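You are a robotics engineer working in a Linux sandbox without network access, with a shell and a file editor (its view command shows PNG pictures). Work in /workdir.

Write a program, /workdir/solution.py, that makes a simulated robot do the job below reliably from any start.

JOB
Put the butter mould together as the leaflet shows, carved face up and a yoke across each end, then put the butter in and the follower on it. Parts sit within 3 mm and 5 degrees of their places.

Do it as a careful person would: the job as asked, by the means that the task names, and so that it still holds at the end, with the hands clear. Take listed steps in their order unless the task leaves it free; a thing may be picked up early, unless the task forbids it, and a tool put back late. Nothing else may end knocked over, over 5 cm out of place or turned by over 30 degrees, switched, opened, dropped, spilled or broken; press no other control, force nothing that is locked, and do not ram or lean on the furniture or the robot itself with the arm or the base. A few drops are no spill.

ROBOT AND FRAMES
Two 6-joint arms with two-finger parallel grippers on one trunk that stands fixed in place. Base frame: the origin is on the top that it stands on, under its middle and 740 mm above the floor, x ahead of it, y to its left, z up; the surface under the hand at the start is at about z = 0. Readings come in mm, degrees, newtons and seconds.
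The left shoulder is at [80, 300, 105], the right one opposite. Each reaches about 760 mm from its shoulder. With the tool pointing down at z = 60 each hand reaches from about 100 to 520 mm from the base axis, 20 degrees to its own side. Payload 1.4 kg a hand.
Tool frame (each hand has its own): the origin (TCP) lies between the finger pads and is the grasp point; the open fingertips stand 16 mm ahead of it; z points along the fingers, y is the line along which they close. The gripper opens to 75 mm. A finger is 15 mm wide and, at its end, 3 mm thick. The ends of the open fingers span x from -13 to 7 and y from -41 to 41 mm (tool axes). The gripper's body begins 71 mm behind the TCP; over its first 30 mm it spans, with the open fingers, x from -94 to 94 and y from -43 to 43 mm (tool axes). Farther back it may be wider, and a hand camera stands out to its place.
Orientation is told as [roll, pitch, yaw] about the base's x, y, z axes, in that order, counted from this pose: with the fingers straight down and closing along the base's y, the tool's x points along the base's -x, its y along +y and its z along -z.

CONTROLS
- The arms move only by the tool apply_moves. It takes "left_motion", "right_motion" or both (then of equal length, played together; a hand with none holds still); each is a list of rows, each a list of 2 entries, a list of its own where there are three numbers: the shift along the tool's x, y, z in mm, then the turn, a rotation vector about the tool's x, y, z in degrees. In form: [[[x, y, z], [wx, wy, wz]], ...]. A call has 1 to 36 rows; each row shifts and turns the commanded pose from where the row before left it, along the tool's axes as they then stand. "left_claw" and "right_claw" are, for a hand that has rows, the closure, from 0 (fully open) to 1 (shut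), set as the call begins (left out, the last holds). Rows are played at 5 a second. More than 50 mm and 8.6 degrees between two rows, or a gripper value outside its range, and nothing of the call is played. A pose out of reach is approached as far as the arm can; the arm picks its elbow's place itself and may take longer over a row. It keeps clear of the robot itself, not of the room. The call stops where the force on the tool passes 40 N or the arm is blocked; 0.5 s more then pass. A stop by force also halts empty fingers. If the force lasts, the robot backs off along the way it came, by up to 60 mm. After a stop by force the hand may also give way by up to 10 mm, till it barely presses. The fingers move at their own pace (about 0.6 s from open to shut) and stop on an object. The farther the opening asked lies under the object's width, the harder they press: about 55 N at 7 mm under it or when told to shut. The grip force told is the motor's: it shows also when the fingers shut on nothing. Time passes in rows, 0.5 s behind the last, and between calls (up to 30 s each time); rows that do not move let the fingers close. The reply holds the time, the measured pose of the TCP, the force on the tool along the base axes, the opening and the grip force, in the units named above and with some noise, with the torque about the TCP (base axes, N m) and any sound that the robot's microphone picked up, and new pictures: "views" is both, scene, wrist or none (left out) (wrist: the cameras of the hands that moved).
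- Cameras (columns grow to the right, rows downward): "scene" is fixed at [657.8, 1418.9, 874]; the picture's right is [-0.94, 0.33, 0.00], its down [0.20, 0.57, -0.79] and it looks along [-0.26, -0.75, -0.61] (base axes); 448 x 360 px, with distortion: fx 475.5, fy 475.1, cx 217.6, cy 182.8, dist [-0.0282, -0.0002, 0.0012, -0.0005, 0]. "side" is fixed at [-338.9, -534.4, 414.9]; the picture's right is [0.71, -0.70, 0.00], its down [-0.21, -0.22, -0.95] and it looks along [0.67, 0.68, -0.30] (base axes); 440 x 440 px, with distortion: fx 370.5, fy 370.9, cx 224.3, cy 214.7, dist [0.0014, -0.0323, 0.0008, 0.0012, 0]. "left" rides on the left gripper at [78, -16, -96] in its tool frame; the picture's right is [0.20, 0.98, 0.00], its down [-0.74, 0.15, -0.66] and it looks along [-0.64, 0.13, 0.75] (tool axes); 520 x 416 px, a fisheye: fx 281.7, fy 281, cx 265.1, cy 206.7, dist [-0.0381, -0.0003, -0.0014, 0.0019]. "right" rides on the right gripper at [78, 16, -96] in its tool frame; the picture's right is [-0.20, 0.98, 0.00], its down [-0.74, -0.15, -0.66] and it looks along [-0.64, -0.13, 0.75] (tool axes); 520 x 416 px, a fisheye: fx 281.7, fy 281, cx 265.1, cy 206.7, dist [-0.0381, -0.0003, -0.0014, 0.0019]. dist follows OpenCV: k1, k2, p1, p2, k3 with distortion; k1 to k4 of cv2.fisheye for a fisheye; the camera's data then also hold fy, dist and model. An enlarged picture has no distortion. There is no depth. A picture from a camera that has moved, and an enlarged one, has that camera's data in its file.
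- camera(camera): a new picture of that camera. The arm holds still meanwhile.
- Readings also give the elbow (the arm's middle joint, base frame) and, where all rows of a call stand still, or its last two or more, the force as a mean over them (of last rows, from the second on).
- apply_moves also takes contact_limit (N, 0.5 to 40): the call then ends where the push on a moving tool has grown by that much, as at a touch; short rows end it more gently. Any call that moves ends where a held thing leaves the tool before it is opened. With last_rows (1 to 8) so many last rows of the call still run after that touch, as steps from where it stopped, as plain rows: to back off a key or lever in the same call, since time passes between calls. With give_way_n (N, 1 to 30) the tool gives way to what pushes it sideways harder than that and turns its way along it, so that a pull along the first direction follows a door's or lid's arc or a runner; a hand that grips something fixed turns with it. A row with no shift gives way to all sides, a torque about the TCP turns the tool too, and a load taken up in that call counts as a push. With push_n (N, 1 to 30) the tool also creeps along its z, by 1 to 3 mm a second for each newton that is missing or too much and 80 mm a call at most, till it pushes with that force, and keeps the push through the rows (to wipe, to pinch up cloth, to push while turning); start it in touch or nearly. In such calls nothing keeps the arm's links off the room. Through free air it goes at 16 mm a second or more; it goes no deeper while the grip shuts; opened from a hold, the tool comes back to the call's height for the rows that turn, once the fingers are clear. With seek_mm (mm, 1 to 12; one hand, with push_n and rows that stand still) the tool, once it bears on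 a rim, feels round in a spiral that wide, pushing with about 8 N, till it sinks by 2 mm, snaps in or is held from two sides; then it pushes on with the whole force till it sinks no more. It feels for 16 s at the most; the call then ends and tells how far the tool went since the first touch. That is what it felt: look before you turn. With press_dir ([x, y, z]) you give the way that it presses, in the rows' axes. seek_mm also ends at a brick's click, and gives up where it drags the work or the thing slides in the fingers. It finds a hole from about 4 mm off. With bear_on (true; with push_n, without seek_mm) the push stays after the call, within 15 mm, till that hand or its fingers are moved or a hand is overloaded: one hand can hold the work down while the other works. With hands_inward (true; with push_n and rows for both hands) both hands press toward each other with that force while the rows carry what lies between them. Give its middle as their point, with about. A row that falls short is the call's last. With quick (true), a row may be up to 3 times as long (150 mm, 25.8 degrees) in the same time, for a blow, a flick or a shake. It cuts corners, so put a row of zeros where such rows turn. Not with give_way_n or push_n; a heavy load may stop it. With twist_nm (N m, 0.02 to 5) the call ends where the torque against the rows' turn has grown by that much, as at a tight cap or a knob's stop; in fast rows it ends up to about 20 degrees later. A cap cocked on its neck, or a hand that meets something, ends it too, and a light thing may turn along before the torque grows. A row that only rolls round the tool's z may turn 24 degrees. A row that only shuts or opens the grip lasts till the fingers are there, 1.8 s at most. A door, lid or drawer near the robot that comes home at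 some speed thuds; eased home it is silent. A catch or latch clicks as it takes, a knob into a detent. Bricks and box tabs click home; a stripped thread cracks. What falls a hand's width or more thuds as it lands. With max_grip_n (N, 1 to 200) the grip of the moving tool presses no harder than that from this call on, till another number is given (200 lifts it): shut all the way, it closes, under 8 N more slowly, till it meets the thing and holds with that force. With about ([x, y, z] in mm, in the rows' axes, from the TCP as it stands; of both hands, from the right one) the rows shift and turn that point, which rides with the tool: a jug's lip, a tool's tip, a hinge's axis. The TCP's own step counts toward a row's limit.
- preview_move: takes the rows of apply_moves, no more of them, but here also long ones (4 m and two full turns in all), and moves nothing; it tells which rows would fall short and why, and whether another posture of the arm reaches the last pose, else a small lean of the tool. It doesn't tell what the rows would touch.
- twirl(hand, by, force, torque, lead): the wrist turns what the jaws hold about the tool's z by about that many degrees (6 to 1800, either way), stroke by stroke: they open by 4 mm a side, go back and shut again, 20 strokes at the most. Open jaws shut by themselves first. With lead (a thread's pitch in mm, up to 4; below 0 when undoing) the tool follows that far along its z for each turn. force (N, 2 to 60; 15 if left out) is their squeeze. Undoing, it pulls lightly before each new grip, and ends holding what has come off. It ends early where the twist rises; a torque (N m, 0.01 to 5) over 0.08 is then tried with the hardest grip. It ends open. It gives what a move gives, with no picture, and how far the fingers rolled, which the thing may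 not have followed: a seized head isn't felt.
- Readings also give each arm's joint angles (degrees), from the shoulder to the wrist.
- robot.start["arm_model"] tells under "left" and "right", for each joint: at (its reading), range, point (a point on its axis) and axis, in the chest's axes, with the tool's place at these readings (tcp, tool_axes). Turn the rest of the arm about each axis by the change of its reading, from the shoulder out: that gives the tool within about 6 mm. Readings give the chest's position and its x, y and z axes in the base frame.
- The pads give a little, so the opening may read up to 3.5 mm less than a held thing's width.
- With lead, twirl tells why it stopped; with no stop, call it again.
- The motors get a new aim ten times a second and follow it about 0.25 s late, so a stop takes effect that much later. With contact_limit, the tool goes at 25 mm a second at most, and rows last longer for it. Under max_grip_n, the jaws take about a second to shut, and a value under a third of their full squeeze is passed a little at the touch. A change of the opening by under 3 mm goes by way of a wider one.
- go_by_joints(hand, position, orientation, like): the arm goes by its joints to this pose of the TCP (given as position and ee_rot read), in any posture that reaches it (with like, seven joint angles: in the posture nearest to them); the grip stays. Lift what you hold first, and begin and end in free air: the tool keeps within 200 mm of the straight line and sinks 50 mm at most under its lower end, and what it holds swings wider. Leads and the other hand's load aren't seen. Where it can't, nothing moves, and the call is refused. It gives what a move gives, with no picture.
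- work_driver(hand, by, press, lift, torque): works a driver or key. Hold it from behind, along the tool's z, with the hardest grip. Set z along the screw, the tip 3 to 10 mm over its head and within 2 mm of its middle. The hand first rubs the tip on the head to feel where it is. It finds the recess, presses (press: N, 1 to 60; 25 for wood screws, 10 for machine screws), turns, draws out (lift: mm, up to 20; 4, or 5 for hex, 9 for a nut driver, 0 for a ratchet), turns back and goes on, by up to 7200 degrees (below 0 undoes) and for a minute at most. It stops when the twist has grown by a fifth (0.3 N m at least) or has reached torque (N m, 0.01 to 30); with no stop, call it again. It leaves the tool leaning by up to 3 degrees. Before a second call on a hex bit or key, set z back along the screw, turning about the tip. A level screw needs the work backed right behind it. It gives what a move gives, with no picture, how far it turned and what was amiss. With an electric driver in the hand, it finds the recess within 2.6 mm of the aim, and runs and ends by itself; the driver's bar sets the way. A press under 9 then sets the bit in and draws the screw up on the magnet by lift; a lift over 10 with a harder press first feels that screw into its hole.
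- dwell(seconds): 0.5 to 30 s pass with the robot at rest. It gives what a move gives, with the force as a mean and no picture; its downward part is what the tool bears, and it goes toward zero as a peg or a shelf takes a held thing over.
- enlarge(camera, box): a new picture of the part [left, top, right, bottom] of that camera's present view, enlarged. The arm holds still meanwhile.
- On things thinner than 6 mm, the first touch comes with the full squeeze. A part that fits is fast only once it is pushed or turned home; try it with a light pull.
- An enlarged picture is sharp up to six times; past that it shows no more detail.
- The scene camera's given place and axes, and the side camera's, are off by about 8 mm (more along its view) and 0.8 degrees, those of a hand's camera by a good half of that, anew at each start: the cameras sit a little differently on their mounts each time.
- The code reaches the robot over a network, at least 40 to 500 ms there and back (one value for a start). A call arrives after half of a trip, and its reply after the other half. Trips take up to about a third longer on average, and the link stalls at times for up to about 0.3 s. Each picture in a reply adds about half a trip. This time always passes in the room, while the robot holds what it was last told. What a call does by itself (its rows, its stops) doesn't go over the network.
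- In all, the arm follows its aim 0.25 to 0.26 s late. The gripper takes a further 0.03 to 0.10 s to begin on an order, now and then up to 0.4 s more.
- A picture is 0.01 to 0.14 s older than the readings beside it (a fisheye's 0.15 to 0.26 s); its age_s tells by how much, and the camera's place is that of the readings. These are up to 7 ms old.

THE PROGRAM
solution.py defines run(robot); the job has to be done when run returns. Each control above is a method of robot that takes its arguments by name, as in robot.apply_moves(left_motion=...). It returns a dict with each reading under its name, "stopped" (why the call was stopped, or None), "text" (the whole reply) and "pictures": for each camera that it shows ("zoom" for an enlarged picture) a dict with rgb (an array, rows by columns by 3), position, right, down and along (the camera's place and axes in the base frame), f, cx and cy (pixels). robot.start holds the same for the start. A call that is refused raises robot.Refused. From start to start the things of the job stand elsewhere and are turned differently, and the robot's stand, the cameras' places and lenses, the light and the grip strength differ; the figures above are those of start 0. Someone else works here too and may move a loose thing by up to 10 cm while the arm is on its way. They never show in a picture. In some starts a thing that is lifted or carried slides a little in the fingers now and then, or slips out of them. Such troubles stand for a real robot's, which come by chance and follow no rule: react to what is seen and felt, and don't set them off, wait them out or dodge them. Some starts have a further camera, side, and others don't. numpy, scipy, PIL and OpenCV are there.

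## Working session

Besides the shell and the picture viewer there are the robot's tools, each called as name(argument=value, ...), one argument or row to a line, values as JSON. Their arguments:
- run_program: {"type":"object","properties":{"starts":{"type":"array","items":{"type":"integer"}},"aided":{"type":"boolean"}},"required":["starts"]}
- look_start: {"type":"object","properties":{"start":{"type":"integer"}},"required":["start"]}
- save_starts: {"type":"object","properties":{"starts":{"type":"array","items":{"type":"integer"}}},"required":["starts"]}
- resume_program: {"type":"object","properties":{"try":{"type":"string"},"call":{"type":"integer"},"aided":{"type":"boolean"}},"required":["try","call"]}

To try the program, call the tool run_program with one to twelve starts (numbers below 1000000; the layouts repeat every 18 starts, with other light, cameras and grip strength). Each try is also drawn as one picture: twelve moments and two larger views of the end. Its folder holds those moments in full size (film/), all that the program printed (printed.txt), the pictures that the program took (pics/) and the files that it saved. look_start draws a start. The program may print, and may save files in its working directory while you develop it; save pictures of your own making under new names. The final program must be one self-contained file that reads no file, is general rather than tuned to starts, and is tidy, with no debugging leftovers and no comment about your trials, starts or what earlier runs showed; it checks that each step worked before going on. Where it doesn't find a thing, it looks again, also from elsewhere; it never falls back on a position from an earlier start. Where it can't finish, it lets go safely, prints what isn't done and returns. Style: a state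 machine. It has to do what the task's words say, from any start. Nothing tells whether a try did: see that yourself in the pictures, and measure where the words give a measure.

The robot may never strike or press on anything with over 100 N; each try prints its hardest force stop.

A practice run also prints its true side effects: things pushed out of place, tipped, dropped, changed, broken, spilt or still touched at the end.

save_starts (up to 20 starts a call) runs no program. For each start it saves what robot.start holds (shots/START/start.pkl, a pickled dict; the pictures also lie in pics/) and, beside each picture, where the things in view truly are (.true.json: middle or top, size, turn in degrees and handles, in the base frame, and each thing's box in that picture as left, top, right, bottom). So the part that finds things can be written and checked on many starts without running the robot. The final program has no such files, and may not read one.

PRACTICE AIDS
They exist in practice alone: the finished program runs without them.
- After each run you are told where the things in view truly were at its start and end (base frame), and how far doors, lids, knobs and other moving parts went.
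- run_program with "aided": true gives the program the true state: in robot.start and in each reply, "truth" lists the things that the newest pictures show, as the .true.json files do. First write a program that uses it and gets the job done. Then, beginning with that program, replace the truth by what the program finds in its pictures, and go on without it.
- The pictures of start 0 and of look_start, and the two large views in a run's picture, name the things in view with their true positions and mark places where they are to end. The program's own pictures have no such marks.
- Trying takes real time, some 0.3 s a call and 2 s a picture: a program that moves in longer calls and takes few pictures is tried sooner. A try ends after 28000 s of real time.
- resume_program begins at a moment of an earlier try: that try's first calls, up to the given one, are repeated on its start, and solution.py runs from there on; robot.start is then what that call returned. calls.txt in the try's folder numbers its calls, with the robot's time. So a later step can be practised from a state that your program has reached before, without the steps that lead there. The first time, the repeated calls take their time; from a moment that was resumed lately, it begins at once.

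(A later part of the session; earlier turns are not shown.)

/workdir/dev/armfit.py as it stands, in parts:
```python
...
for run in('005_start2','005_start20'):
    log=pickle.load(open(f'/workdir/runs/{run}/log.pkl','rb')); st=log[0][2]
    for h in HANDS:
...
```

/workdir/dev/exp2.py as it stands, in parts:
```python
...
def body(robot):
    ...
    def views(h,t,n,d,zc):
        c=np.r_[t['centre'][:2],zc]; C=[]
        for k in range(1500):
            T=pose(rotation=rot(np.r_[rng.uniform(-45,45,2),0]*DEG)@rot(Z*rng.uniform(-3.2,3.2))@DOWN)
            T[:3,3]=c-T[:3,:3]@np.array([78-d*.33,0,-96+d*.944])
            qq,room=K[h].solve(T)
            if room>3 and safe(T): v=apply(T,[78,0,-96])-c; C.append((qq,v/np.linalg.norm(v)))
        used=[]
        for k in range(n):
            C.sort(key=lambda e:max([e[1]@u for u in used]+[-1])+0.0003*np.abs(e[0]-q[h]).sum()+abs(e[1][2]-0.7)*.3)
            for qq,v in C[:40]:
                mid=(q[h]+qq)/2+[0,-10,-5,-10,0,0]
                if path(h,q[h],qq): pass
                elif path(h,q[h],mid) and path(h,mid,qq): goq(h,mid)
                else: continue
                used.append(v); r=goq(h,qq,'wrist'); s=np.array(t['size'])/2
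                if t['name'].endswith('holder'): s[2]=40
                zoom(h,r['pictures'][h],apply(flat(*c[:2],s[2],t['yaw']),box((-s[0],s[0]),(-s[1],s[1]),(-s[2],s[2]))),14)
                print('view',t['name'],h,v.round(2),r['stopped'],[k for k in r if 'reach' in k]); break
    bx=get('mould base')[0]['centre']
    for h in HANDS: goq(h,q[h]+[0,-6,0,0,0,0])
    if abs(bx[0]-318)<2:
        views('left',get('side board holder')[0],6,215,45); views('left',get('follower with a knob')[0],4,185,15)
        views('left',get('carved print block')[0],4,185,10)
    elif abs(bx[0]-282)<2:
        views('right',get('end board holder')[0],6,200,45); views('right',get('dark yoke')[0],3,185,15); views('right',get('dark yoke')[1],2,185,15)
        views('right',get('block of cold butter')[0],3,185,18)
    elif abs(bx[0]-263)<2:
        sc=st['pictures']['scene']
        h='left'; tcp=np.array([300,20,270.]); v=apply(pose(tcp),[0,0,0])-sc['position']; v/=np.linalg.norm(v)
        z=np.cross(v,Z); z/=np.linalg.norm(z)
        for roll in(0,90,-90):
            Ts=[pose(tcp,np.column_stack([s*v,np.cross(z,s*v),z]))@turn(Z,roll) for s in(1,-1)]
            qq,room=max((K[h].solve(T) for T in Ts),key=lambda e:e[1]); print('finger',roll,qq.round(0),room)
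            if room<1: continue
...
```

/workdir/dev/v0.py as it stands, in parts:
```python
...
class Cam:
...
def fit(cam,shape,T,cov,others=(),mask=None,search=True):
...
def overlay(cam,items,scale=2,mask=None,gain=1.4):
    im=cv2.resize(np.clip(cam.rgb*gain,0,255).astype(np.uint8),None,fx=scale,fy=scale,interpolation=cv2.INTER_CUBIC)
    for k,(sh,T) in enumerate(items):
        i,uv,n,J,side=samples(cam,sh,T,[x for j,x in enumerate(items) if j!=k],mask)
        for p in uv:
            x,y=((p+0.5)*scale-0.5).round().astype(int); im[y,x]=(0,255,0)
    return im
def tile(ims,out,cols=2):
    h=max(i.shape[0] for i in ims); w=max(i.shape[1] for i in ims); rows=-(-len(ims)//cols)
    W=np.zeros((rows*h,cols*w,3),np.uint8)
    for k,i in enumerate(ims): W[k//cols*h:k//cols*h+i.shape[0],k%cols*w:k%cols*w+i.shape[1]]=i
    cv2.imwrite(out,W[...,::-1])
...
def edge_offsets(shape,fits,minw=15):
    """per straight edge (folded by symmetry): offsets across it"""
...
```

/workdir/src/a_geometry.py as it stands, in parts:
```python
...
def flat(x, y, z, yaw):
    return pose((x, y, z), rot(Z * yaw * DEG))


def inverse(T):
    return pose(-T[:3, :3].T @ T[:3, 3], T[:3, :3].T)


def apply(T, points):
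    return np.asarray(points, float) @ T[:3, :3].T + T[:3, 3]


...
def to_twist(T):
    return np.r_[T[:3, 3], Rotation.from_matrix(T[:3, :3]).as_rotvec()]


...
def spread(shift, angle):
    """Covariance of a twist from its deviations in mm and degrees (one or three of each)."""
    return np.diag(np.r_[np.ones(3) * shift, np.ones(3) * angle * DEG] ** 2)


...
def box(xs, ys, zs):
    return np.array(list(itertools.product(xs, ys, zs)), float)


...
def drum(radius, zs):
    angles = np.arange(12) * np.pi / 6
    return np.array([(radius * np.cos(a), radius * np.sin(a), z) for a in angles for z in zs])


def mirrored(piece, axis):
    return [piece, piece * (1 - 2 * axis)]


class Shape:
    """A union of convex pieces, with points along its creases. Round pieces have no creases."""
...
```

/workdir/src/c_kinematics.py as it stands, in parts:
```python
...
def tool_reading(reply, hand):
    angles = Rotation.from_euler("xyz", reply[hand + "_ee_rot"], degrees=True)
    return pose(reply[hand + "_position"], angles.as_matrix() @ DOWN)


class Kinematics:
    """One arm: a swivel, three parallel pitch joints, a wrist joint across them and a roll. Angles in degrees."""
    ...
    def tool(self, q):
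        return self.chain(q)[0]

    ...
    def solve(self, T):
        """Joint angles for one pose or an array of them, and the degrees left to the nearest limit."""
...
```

View /workdir/dev/m1.png

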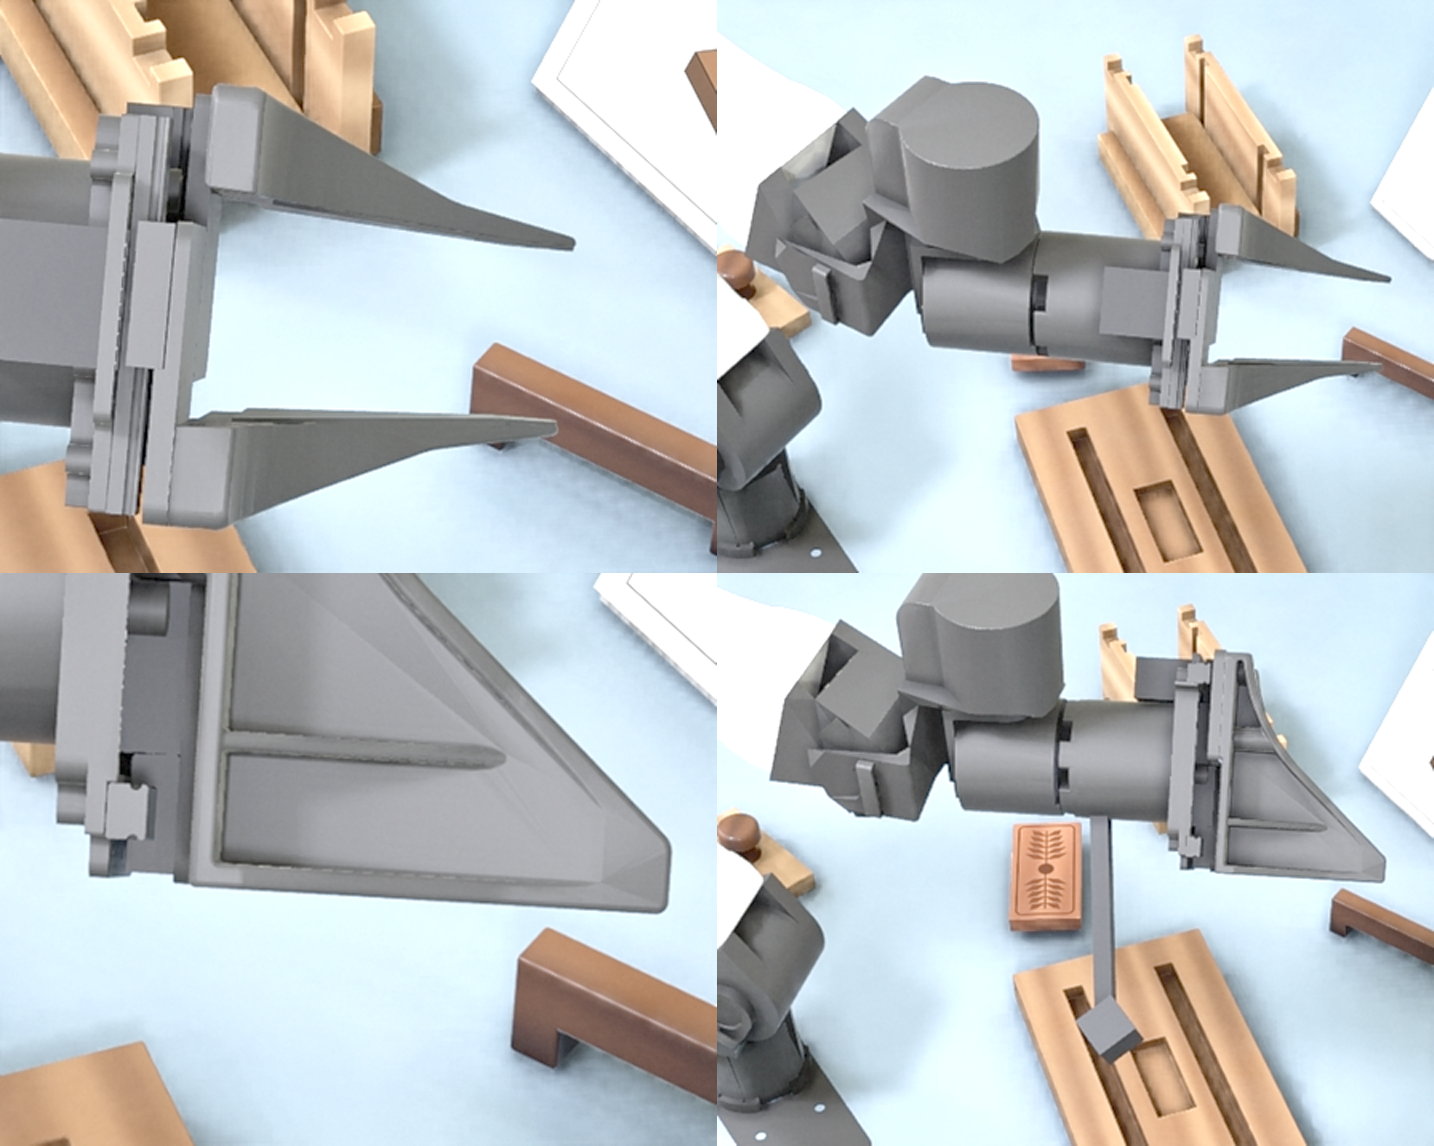

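View /workdir/dev/m2.png

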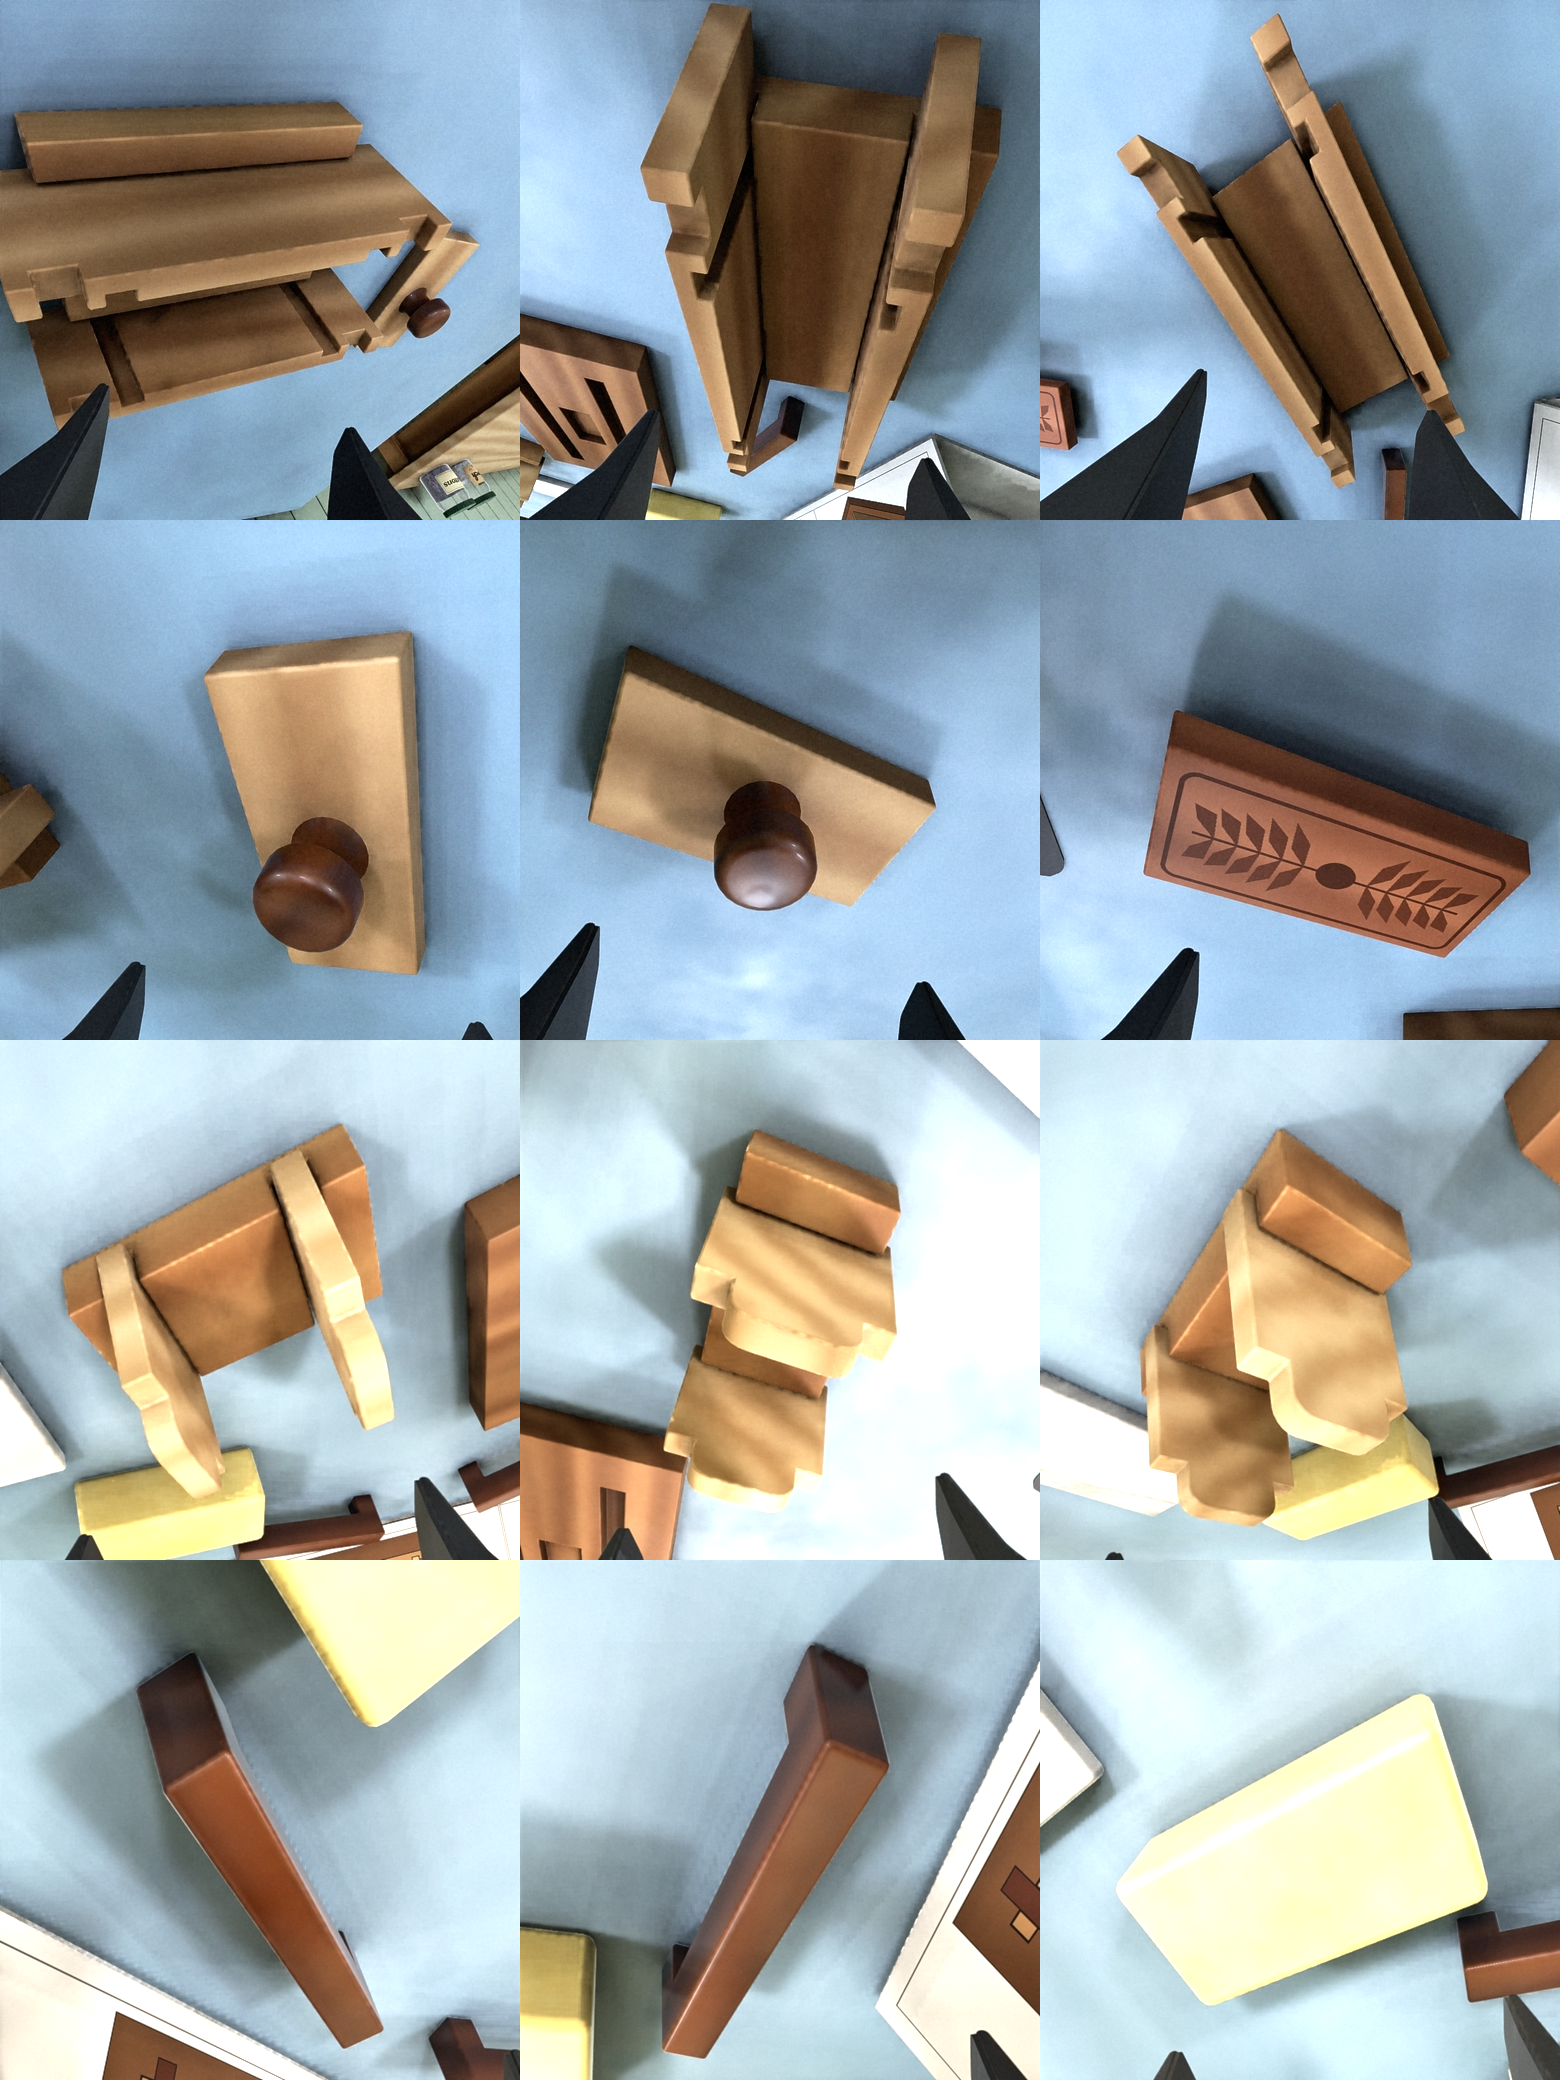

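```bash
cd /workdir/dev; export OMP_NUM_THREADS=1 OPENBLAS_NUM_THREADS=1; cat > fit2.py <<'E'
from v0 import *
import c_kin
def side(n0=66.5,n1=82,nd=7,d0=49.6,d1=61,dd=4.7):
    H=67
    p=[box((-d0,d0),(-6,6),(0,H))]
    p+=mirrored(box((d0,d1),(-6+dd,6),(0,H)),X)+mirrored(box((d1,n0),(-6,6),(0,H)),X)+mirrored(box((n0,n1),(-6,6),(0,H-nd)),X)+mirrored(box((n1,90),(-6,6),(0,H)),X)
    return p
def endb(sh=56,tw=20,r=10):
    o=[(tw,sh)]+[(tw-r+r*np.cos(a),72-r+r*np.sin(a)) for a in np.radians([0,30,60,90])]
    o+=[(-x,z) for x,z in o]
    return [box((-29.5,29.5),(-5,5),(0,sh)),np.array([(x,y,z) for y in(-5,5) for x,z in o])]
def holder(l,w,c,s):
    return [box((-l,l),(-w,w),(0,8)),box((-l,l),(-c+s,c-s),(8,22))]+mirrored(box((-l,l),(c+s,w),(8,22)),Y)
def pair(p,c): return [apply(flat(0,c,8,0),a) for a in p]+[apply(flat(0,-c,8,180),a) for a in p]
S={'side board holder':(Shape(holder(70,52,32,6.7)+pair(side(),32),'w'),0),
   'end board holder':(Shape(holder(25,50,30,5.7)+pair(endb(),30),'w'),90),
   'dark yoke':(Shape([box((-51,51),(-7,7),(15,32))]+mirrored(box((38.5,51),(-7,7),(0,15)),X),'w'),90),
   'follower with a knob':(Shape([box((-49,49),(-24.5,24.5),(0,12))],'w',[drum(14,(26,42)),drum(11,(12,26))]),0),
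   'carved print block':(Shape([box((-49,49),(-24.5,24.5),(5,19)),box((-30,30),(-12.5,12.5),(0,5))],'w'),0),
   'block of cold butter':(Shape([box((-48,48),(-23.5,23.5),(0,36))],'w'),0)}
OFF={'left':[-0.1,1.0,-1.2,2.5,2.8,-0.1],'right':[0.7,-1.2,1.7,-2.1,-1.05,-1.2]}
res={k:[] for k in S}; ims={k:[] for k in S}
for run,h in(('006_start2','left'),('006_start8','right')):
    log=pickle.load(open(f'/workdir/runs/{run}/log.pkl','rb')); st=log[0][2]; K=c_kin.Kinematics(st,h)
    names=[l.split(' '+h)[0][5:] for l in open(f'/workdir/runs/{run}/printed.txt') if l.startswith('view')]
    ks=[k for k,l in enumerate(log) if l[0]=='enlarge']
    for nm,k in zip(names,ks):
        r=log[k-1][2]; raw=Cam(r['pictures'][h]); zm=Cam(log[k][2]['pictures']['zoom'])
        Tr=c_kin.tool_reading(r,h); q=K.solve(Tr)[0]; C=K.tool(q+OFF[h])@inverse(Tr)@raw.T
        sh,dy=S[nm]; best=None
        for t in st['truth']:
            if t['name']!=nm: continue
            T=inverse(C)@flat(*t['centre'][:2],0,t['yaw']+dy)
            if best is None or np.linalg.norm(T[:3,3])<np.linalg.norm(best[:3,3]): best=T
        f=max((fit(raw,sh,best,spread(6,1.8)) for _ in range(2)),key=lambda f:f['q'] if f else 0)
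        if f is None: continue
        g=fit(zm,sh,inverse(zm.T)@raw.T@f['T'],spread(1.5,0.7))
        print(nm,'q %.2f %.2f'%(f['q'],g['q']),'zoom f %.0f'%zm.f[0],to_twist(inverse(best)@f['T'])*[1,1,1,57,57,57],to_twist(inverse(raw.T@f['T'])@zm.T@g['T'])*[1,1,1,57,57,57]) if '-v' in sys.argv else 0
        res[nm]+= [x for x in(f,g) if x['q']>0.4]; ims[nm].append(overlay(zm,[(sh,g['T'])],scale=1,gain=1.3))
for nm in S:
    if nm in sys.argv or '-a' in sys.argv: print(nm,len(res[nm])); edge_offsets(S[nm][0],res[nm],12)
L=list(ims.values())
tile([L[0][i] for i in(0,2,3)]+[L[1][i] for i in(0,1,3)]+[L[2][2],L[3][0],L[4][0]],'/workdir/dev/m1.png',3)
E
cat ../src/a_geometry.py ../src/c_kinematics.py > c_kin.py; timeout 300 python3 fit2.py -v
```

```text
side board holder q 0.87 0.82 zoom f 415 [-10.97  -5.35   2.95   0.06   0.63   0.49] [0.26 0.22 0.01 0.12 0.1  0.01]
side board holder q 0.86 0.74 zoom f 460 [-14.81   0.06   1.22   0.71   0.59   0.12] [-0.47 -0.06  0.06 -0.41  0.01  0.27]
side board holder q 0.85 0.81 zoom f 378 [-13.31  -0.04   4.67   0.53   0.8    1.15] [ 0.35 -0.3   0.4   0.09 -0.04 -0.53]
side board holder q 0.76 0.79 zoom f 387 [-11.8    1.26   4.6    0.39   1.16   0.07] [ 0.63  0.14  0.34  0.1  -0.11  0.21]
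side board holder q 0.88 0.82 zoom f 399 [-11.41   2.51   3.24   0.52   0.52   0.14] [-0.75  0.59  0.16  0.04  0.12  0.16]
side board holder q 0.87 0.83 zoom f 406 [-14.96   0.2    2.34   0.66   0.65   0.84] [-0.17  0.42  0.48  0.1   0.03 -0.01]
follower with a knob q 0.97 0.90 zoom f 570 [-10.59  14.7    3.04   1.42  -0.52   0.31] [0.03 1.03 0.63 0.35 0.11 0.09]
follower with a knob q 0.98 0.95 zoom f 557 [-8.55  9.88  3.89  0.6   0.67  0.57] [ 0.38 -0.91  1.34 -0.21  0.2  -0.08]
follower with a knob q 0.97 0.95 zoom f 557 [-9.05 13.01  6.48 -0.16 -0.45  0.07] [-0.24  0.6   0.63  0.37  0.19  0.35]
follower with a knob q 1.00 0.96 zoom f 578 [-7.12 14.83  6.18 -0.17  1.35 -0.01] [ 0.53 -0.16  0.6  -0.13 -0.31  0.1 ]
carved print block q 0.97 0.79 zoom f 658 [-9.88  2.25  6.58  4.51  0.27  0.62] [ 1.9   6.57  1.27  0.93  0.12 -0.12]
carved print block q 0.97 0.90 zoom f 657 [-8.23  7.53  6.43  5.18  0.32  1.03] [ 0.33  2.21  2.11  0.59  0.11 -0.38]
carved print block q 0.97 0.80 zoom f 625 [-6.    6.8   6.77  5.5   0.11  1.41] [-1.52  1.96  1.78  0.2  -0.1  -0.65]
carved print block q 0.97 0.69 zoom f 716 [-7.59  7.68  6.58  5.42  0.59  0.25] [ 0.4   0.5   1.01 -0.11  0.18 -0.06]
end board holder q 0.80 0.73 zoom f 566 [ 3.33  6.34 -0.79 -0.2  -1.18  4.12] [-0.88 -0.1  -0.17 -0.05  0.2   0.23]
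end board holder q 0.73 0.79 zoom f 538 [ 3.27 11.19 -0.14  1.33 -0.81  4.49] [-0.46 -0.11  0.49  0.22 -0.    0.03]
end board holder q 0.77 0.74 zoom f 527 [-1.75  8.33 -0.76  1.06  0.55  4.33] [ 0.02 -0.32  0.71 -0.34  0.05  0.25]
end board holder q 0.70 0.67 zoom f 540 [-2.22  6.35 -2.    0.26  1.2   3.92] [ 0.01  0.22  0.41 -0.15  0.07  0.06]
end board holder q 0.75 0.64 zoom f 569 [ 5.53  4.72 -0.74 -0.66 -2.12  4.31] [-0.27  0.38  0.54  0.46 -0.28  0.02]
end board holder q 0.72 0.71 zoom f 558 [ 5.62  7.81  0.27  0.33 -1.87  4.22] [-0.57  0.51  0.67  0.42  0.01  0.02]
dark yoke q 0.87 0.73 zoom f 696 [12.33 -4.48  0.7  -7.   -2.38  2.99] [ 0.14  0.5   0.59  1.07 -0.49  0.49]
dark yoke q 0.93 0.90 zoom f 650 [ 7.77 -1.06  2.57 -1.59 -0.79  4.09] [ 0.38  0.13  0.43  0.09 -0.56  0.26]
dark yoke q 0.97 0.88 zoom f 675 [ 6.69 -4.08  3.7  -2.15  1.37  1.73] [ 0.24 -0.03  0.06  0.67  0.02  0.03]
block of cold butter q 0.93 0.75 zoom f 563 [ 4.87 -1.31 -1.32 -1.22  1.85  3.59] [ 0.49 -0.4   0.86 -0.37 -0.3   0.39]
block of cold butter q 0.94 0.62 zoom f 563 [ 8.4  -0.71 -1.01 -1.65 -1.72  4.38] [-0.78 -0.31  0.8  -0.72 -0.01  0.19]
block of cold butter q 0.94 0.61 zoom f 566 [ 7.25 -0.76 -1.41 -1.65 -1.52  4.41] [ 0.03 -0.28  1.1  -0.75  0.02  0.12]
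```

View /workdir/dev/m1.png

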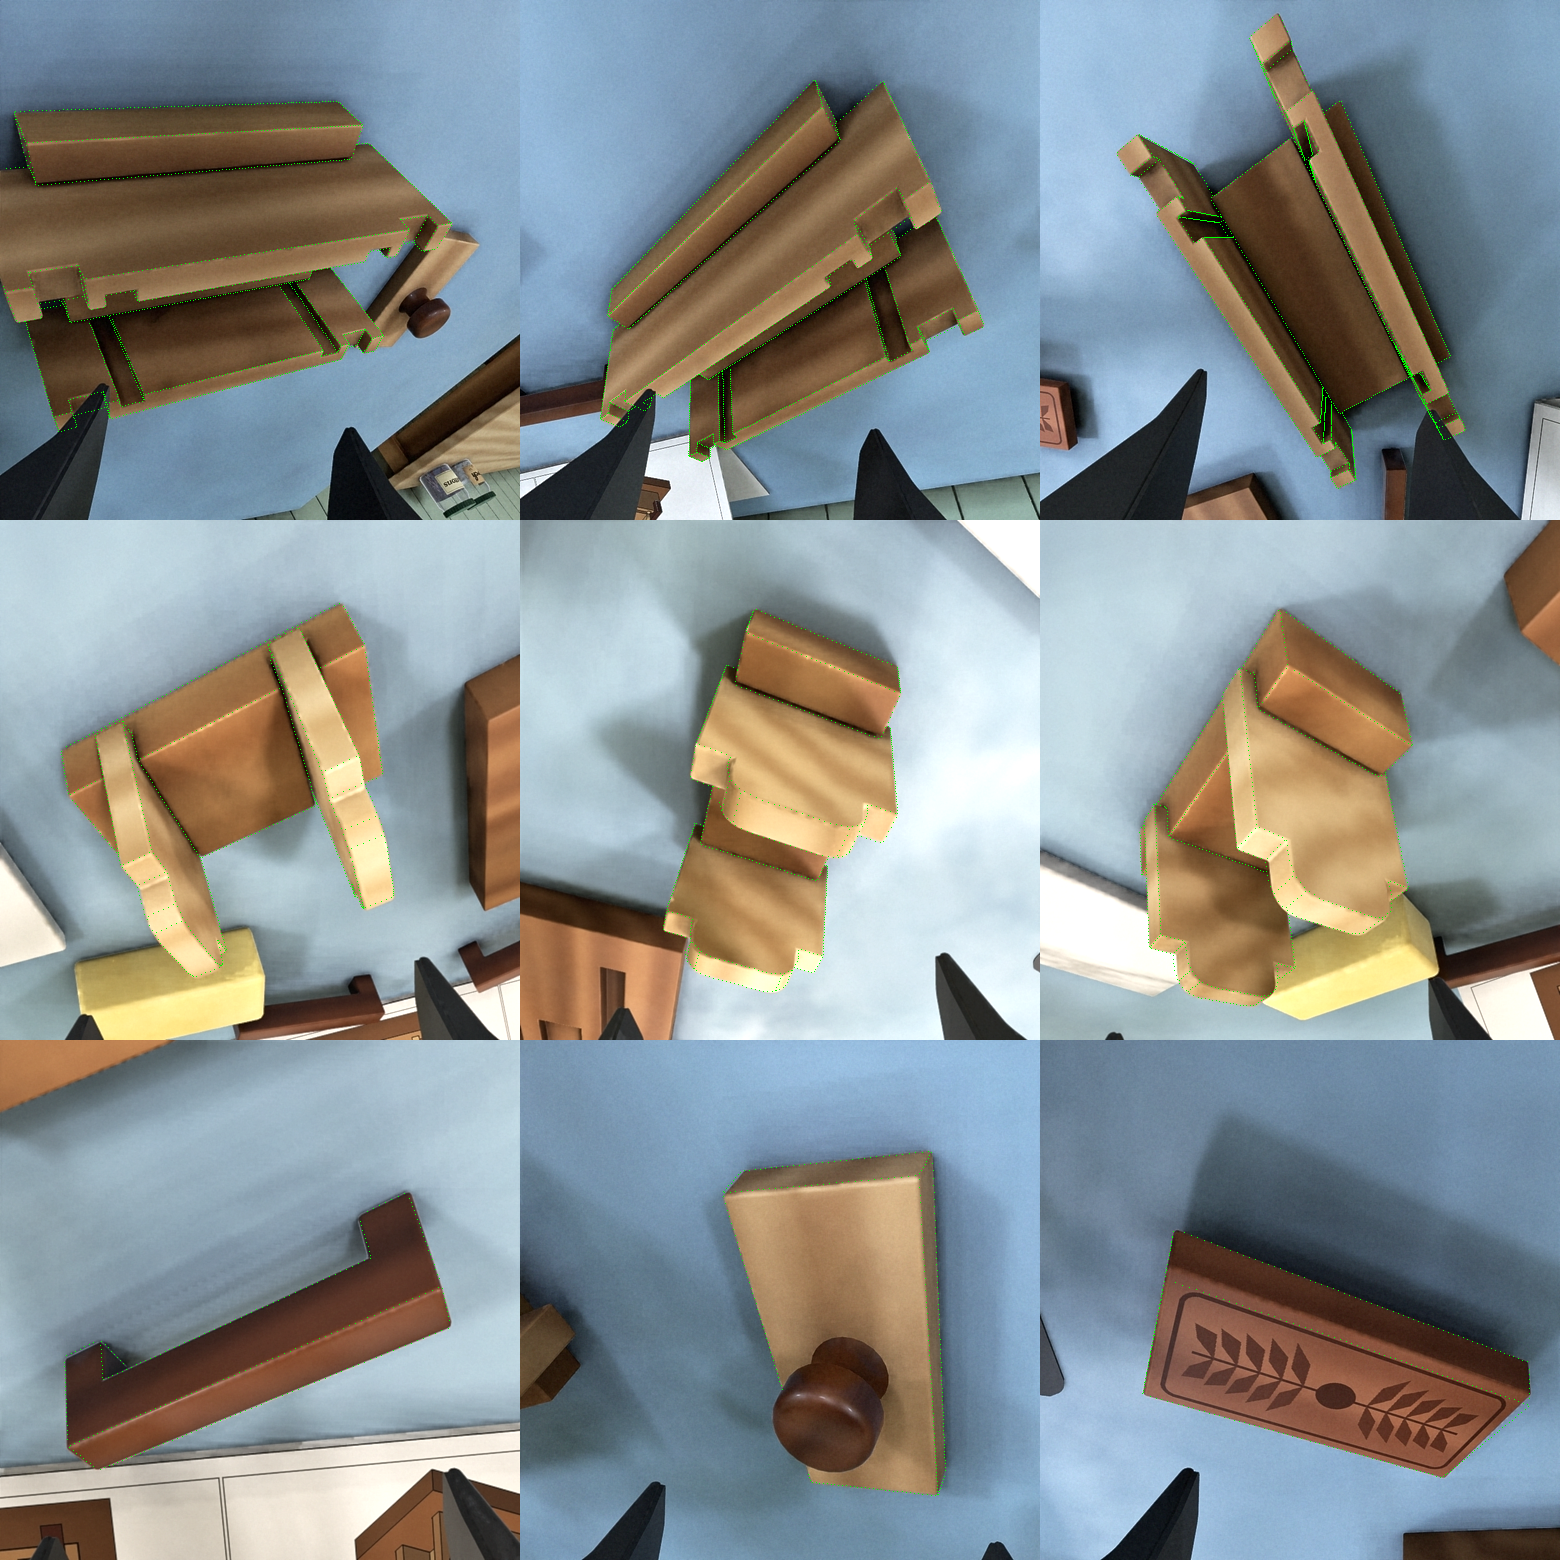

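```bash
cd /workdir; ls; ls src dev runs; cat src/a_geometry.py
```

```text
dev
pics
runs
shots
solution.py
src
start0
dev:
armfit.py
c_kin.py
cams.py
exp1.py
exp2.py
fit1.pkl
fit1.py
fit2.py
kin0.py
layouts.py
m1.png
m2.png
mkposes.py
mock0.py
mont.py
poses.py
scenes0.png
scenes1.png
t1.py
v0.py
watch.py

runs:
002_start2
003_start12
004_start2
005_start2
005_start20
006_start10
006_start2
006_start6
006_start8

src:
a_geometry.py
c_kinematics.py
import itertools

import cv2
import numpy as np
from scipy.ndimage import maximum_filter1d
from scipy.spatial import ConvexHull
from scipy.spatial.transform import Rotation

X, Y, Z = np.eye(3)
DEG = np.pi / 180
HANDS = ("left", "right")


# ---------------------------------------------------------------- rigid motions
# A pose is a 4 x 4 matrix in mm; a twist is (shift, rotation vector) in the pose's own axes.

def rot(vector):
    return Rotation.from_rotvec(vector).as_matrix()


def pose(position=(0, 0, 0), rotation=None):
    out = np.eye(4)
    out[:3, 3] = position
    if rotation is not None:
        out[:3, :3] = rotation
    return out


def turn(axis, degrees):
    return pose(rotation=rot(axis * degrees * DEG))


def flat(x, y, z, yaw):
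    return pose((x, y, z), rot(Z * yaw * DEG))


def inverse(T):
    return pose(-T[:3, :3].T @ T[:3, 3], T[:3, :3].T)


def apply(T, points):
    return np.asarray(points, float) @ T[:3, :3].T + T[:3, 3]


def from_twist(twist):
    return pose(twist[:3], rot(twist[3:]))


def to_twist(T):
    return np.r_[T[:3, 3], Rotation.from_matrix(T[:3, :3]).as_rotvec()]


def adjoint(T):
    """Carries a twist from the axes of T into the axes in which T is given."""
    R = T[:3, :3]
    return np.block([[R, np.cross(T[:3, 3], R.T).T], [np.zeros((3, 3)), R]])


def raised(T, height):
    return pose((0, 0, height)) @ T


def yaw_of(T):
    return np.arctan2(T[1, 0], T[0, 0]) / DEG


def tilt_of(T):
    return np.arccos(np.clip(T[2, 2], -1, 1)) / DEG


def spread(shift, angle):
    """Covariance of a twist from its deviations in mm and degrees (one or three of each)."""
    return np.diag(np.r_[np.ones(3) * shift, np.ones(3) * angle * DEG] ** 2)


# ---------------------------------------------------------------- solid models

def box(xs, ys, zs):
    return np.array(list(itertools.product(xs, ys, zs)), float)


def slab(xs, outline):
    """An outline in y and z, drawn out along x."""
    return np.array([(x, y, z) for x in xs for y, z in outline], float)


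def drum(radius, zs):
    angles = np.arange(12) * np.pi / 6
    return np.array([(radius * np.cos(a), radius * np.sin(a), z) for a in angles for z in zs])


def mirrored(piece, axis):
    return [piece, piece * (1 - 2 * axis)]


class Shape:
    """A union of convex pieces, with points along its creases. Round pieces have no creases."""

    def __init__(self, pieces, colour, round_pieces=()):
        self.colour = colour
        self.pieces = list(pieces) + list(round_pieces)
        self.corners = np.vstack(self.pieces)
        self.low, self.high = self.corners.min(0), self.corners.max(0)
        self.radius = np.linalg.norm(self.corners, axis=1).max()
        planes = [self._planes(piece) for piece in self.pieces]
        most = max(map(len, planes))
        self.planes = np.array([np.vstack([p, np.tile(p[0], (most - len(p), 1))]) for p in planes])
        self._trace_creases(zip(pieces, planes))

    @staticmethod
    def _planes(piece):
        return np.unique(ConvexHull(piece).equations.round(5) + 0.0, axis=0)

    def _trace_creases(self, pieces):
        found = {}
        around = (np.arange(24) + 0.5) * np.pi / 12
        for piece, planes in pieces:
            on_face = np.abs(piece @ planes[:, :3].T + planes[:, 3]) < 0.01
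            for i, j in itertools.combinations(range(len(piece)), 2):
                faces = planes[on_face[i] & on_face[j], :3]
                length = np.linalg.norm(piece[j] - piece[i])
                if len(faces) != 2 or length < 2:
                    continue
                along = (piece[j] - piece[i]) / length
                count = int(length / 1.5)
                points = piece[i] + np.outer((np.arange(count) + 0.5) / count * length, along)
                ring = 0.2 * (np.outer(np.cos(around), faces[0]) + np.outer(np.sin(around), np.cross(along, faces[0])))
                filled = (self.distance((points[:, None] + ring).reshape(-1, 3)) < 0).reshape(count, -1).mean(1)
                for point, part in zip(points, filled):
                    if abs(part - 0.5) > 0.07 and part < 0.9:
                        found.setdefault(tuple(np.floor(point / 1.2)), np.r_[point, along, part < 0.5])
        table = np.array(list(found.values())).reshape(-1, 7)
        self.points, self.tangents, self.convex = table[:, :3], table[:, 3:6], table[:, 6] > 0

    def distance(self, points):
        """How far the points lie outside (at least); negative inside."""
        pieces, faces, _ = self.planes.shape
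        planes = self.planes.reshape(-1, 4)
        return (points @ planes[:, :3].T + planes[:, 3]).reshape(-1, pieces, faces).max(2).min(1)

    def hit(self, origin, rays):
        """The distance along each ray to the shape; inf where it misses."""
        pieces, faces, _ = self.planes.shape
        normals = self.planes[:, :, :3].reshape(-1, 3)
        gap = -(normals @ origin + self.planes[:, :, 3].ravel())
        slope = rays @ normals.T + 1e-12
        reach = (gap / slope).reshape(-1, pieces, faces)
        entering = (slope < 0).reshape(reach.shape)
        near = np.where(entering, reach, 0).max(2)
        far = np.where(entering, np.inf, reach).min(2)
        return np.where(near < far, near, np.inf).min(1)


def first_hits(solids, rays):
    """For unit rays from the origin: the distance to the nearest of the (shape, pose) solids, and its index."""
    depth, index = np.full(len(rays), np.inf), np.full(len(rays), -1)
    for i, (shape, T) in enumerate(solids):
        centre = T[:3, 3]
        ahead = np.maximum(rays @ centre, 0)
        close = np.flatnonzero(centre @ centre - ahead ** 2 < shape.radius ** 2)
        if len(close):
            found = shape.hit(-T[:3, :3].T @ centre, rays[close] @ T[:3, :3])
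            nearer = found < depth[close]
            depth[close[nearer]], index[close[nearer]] = found[nearer], i
    return depth, index
```

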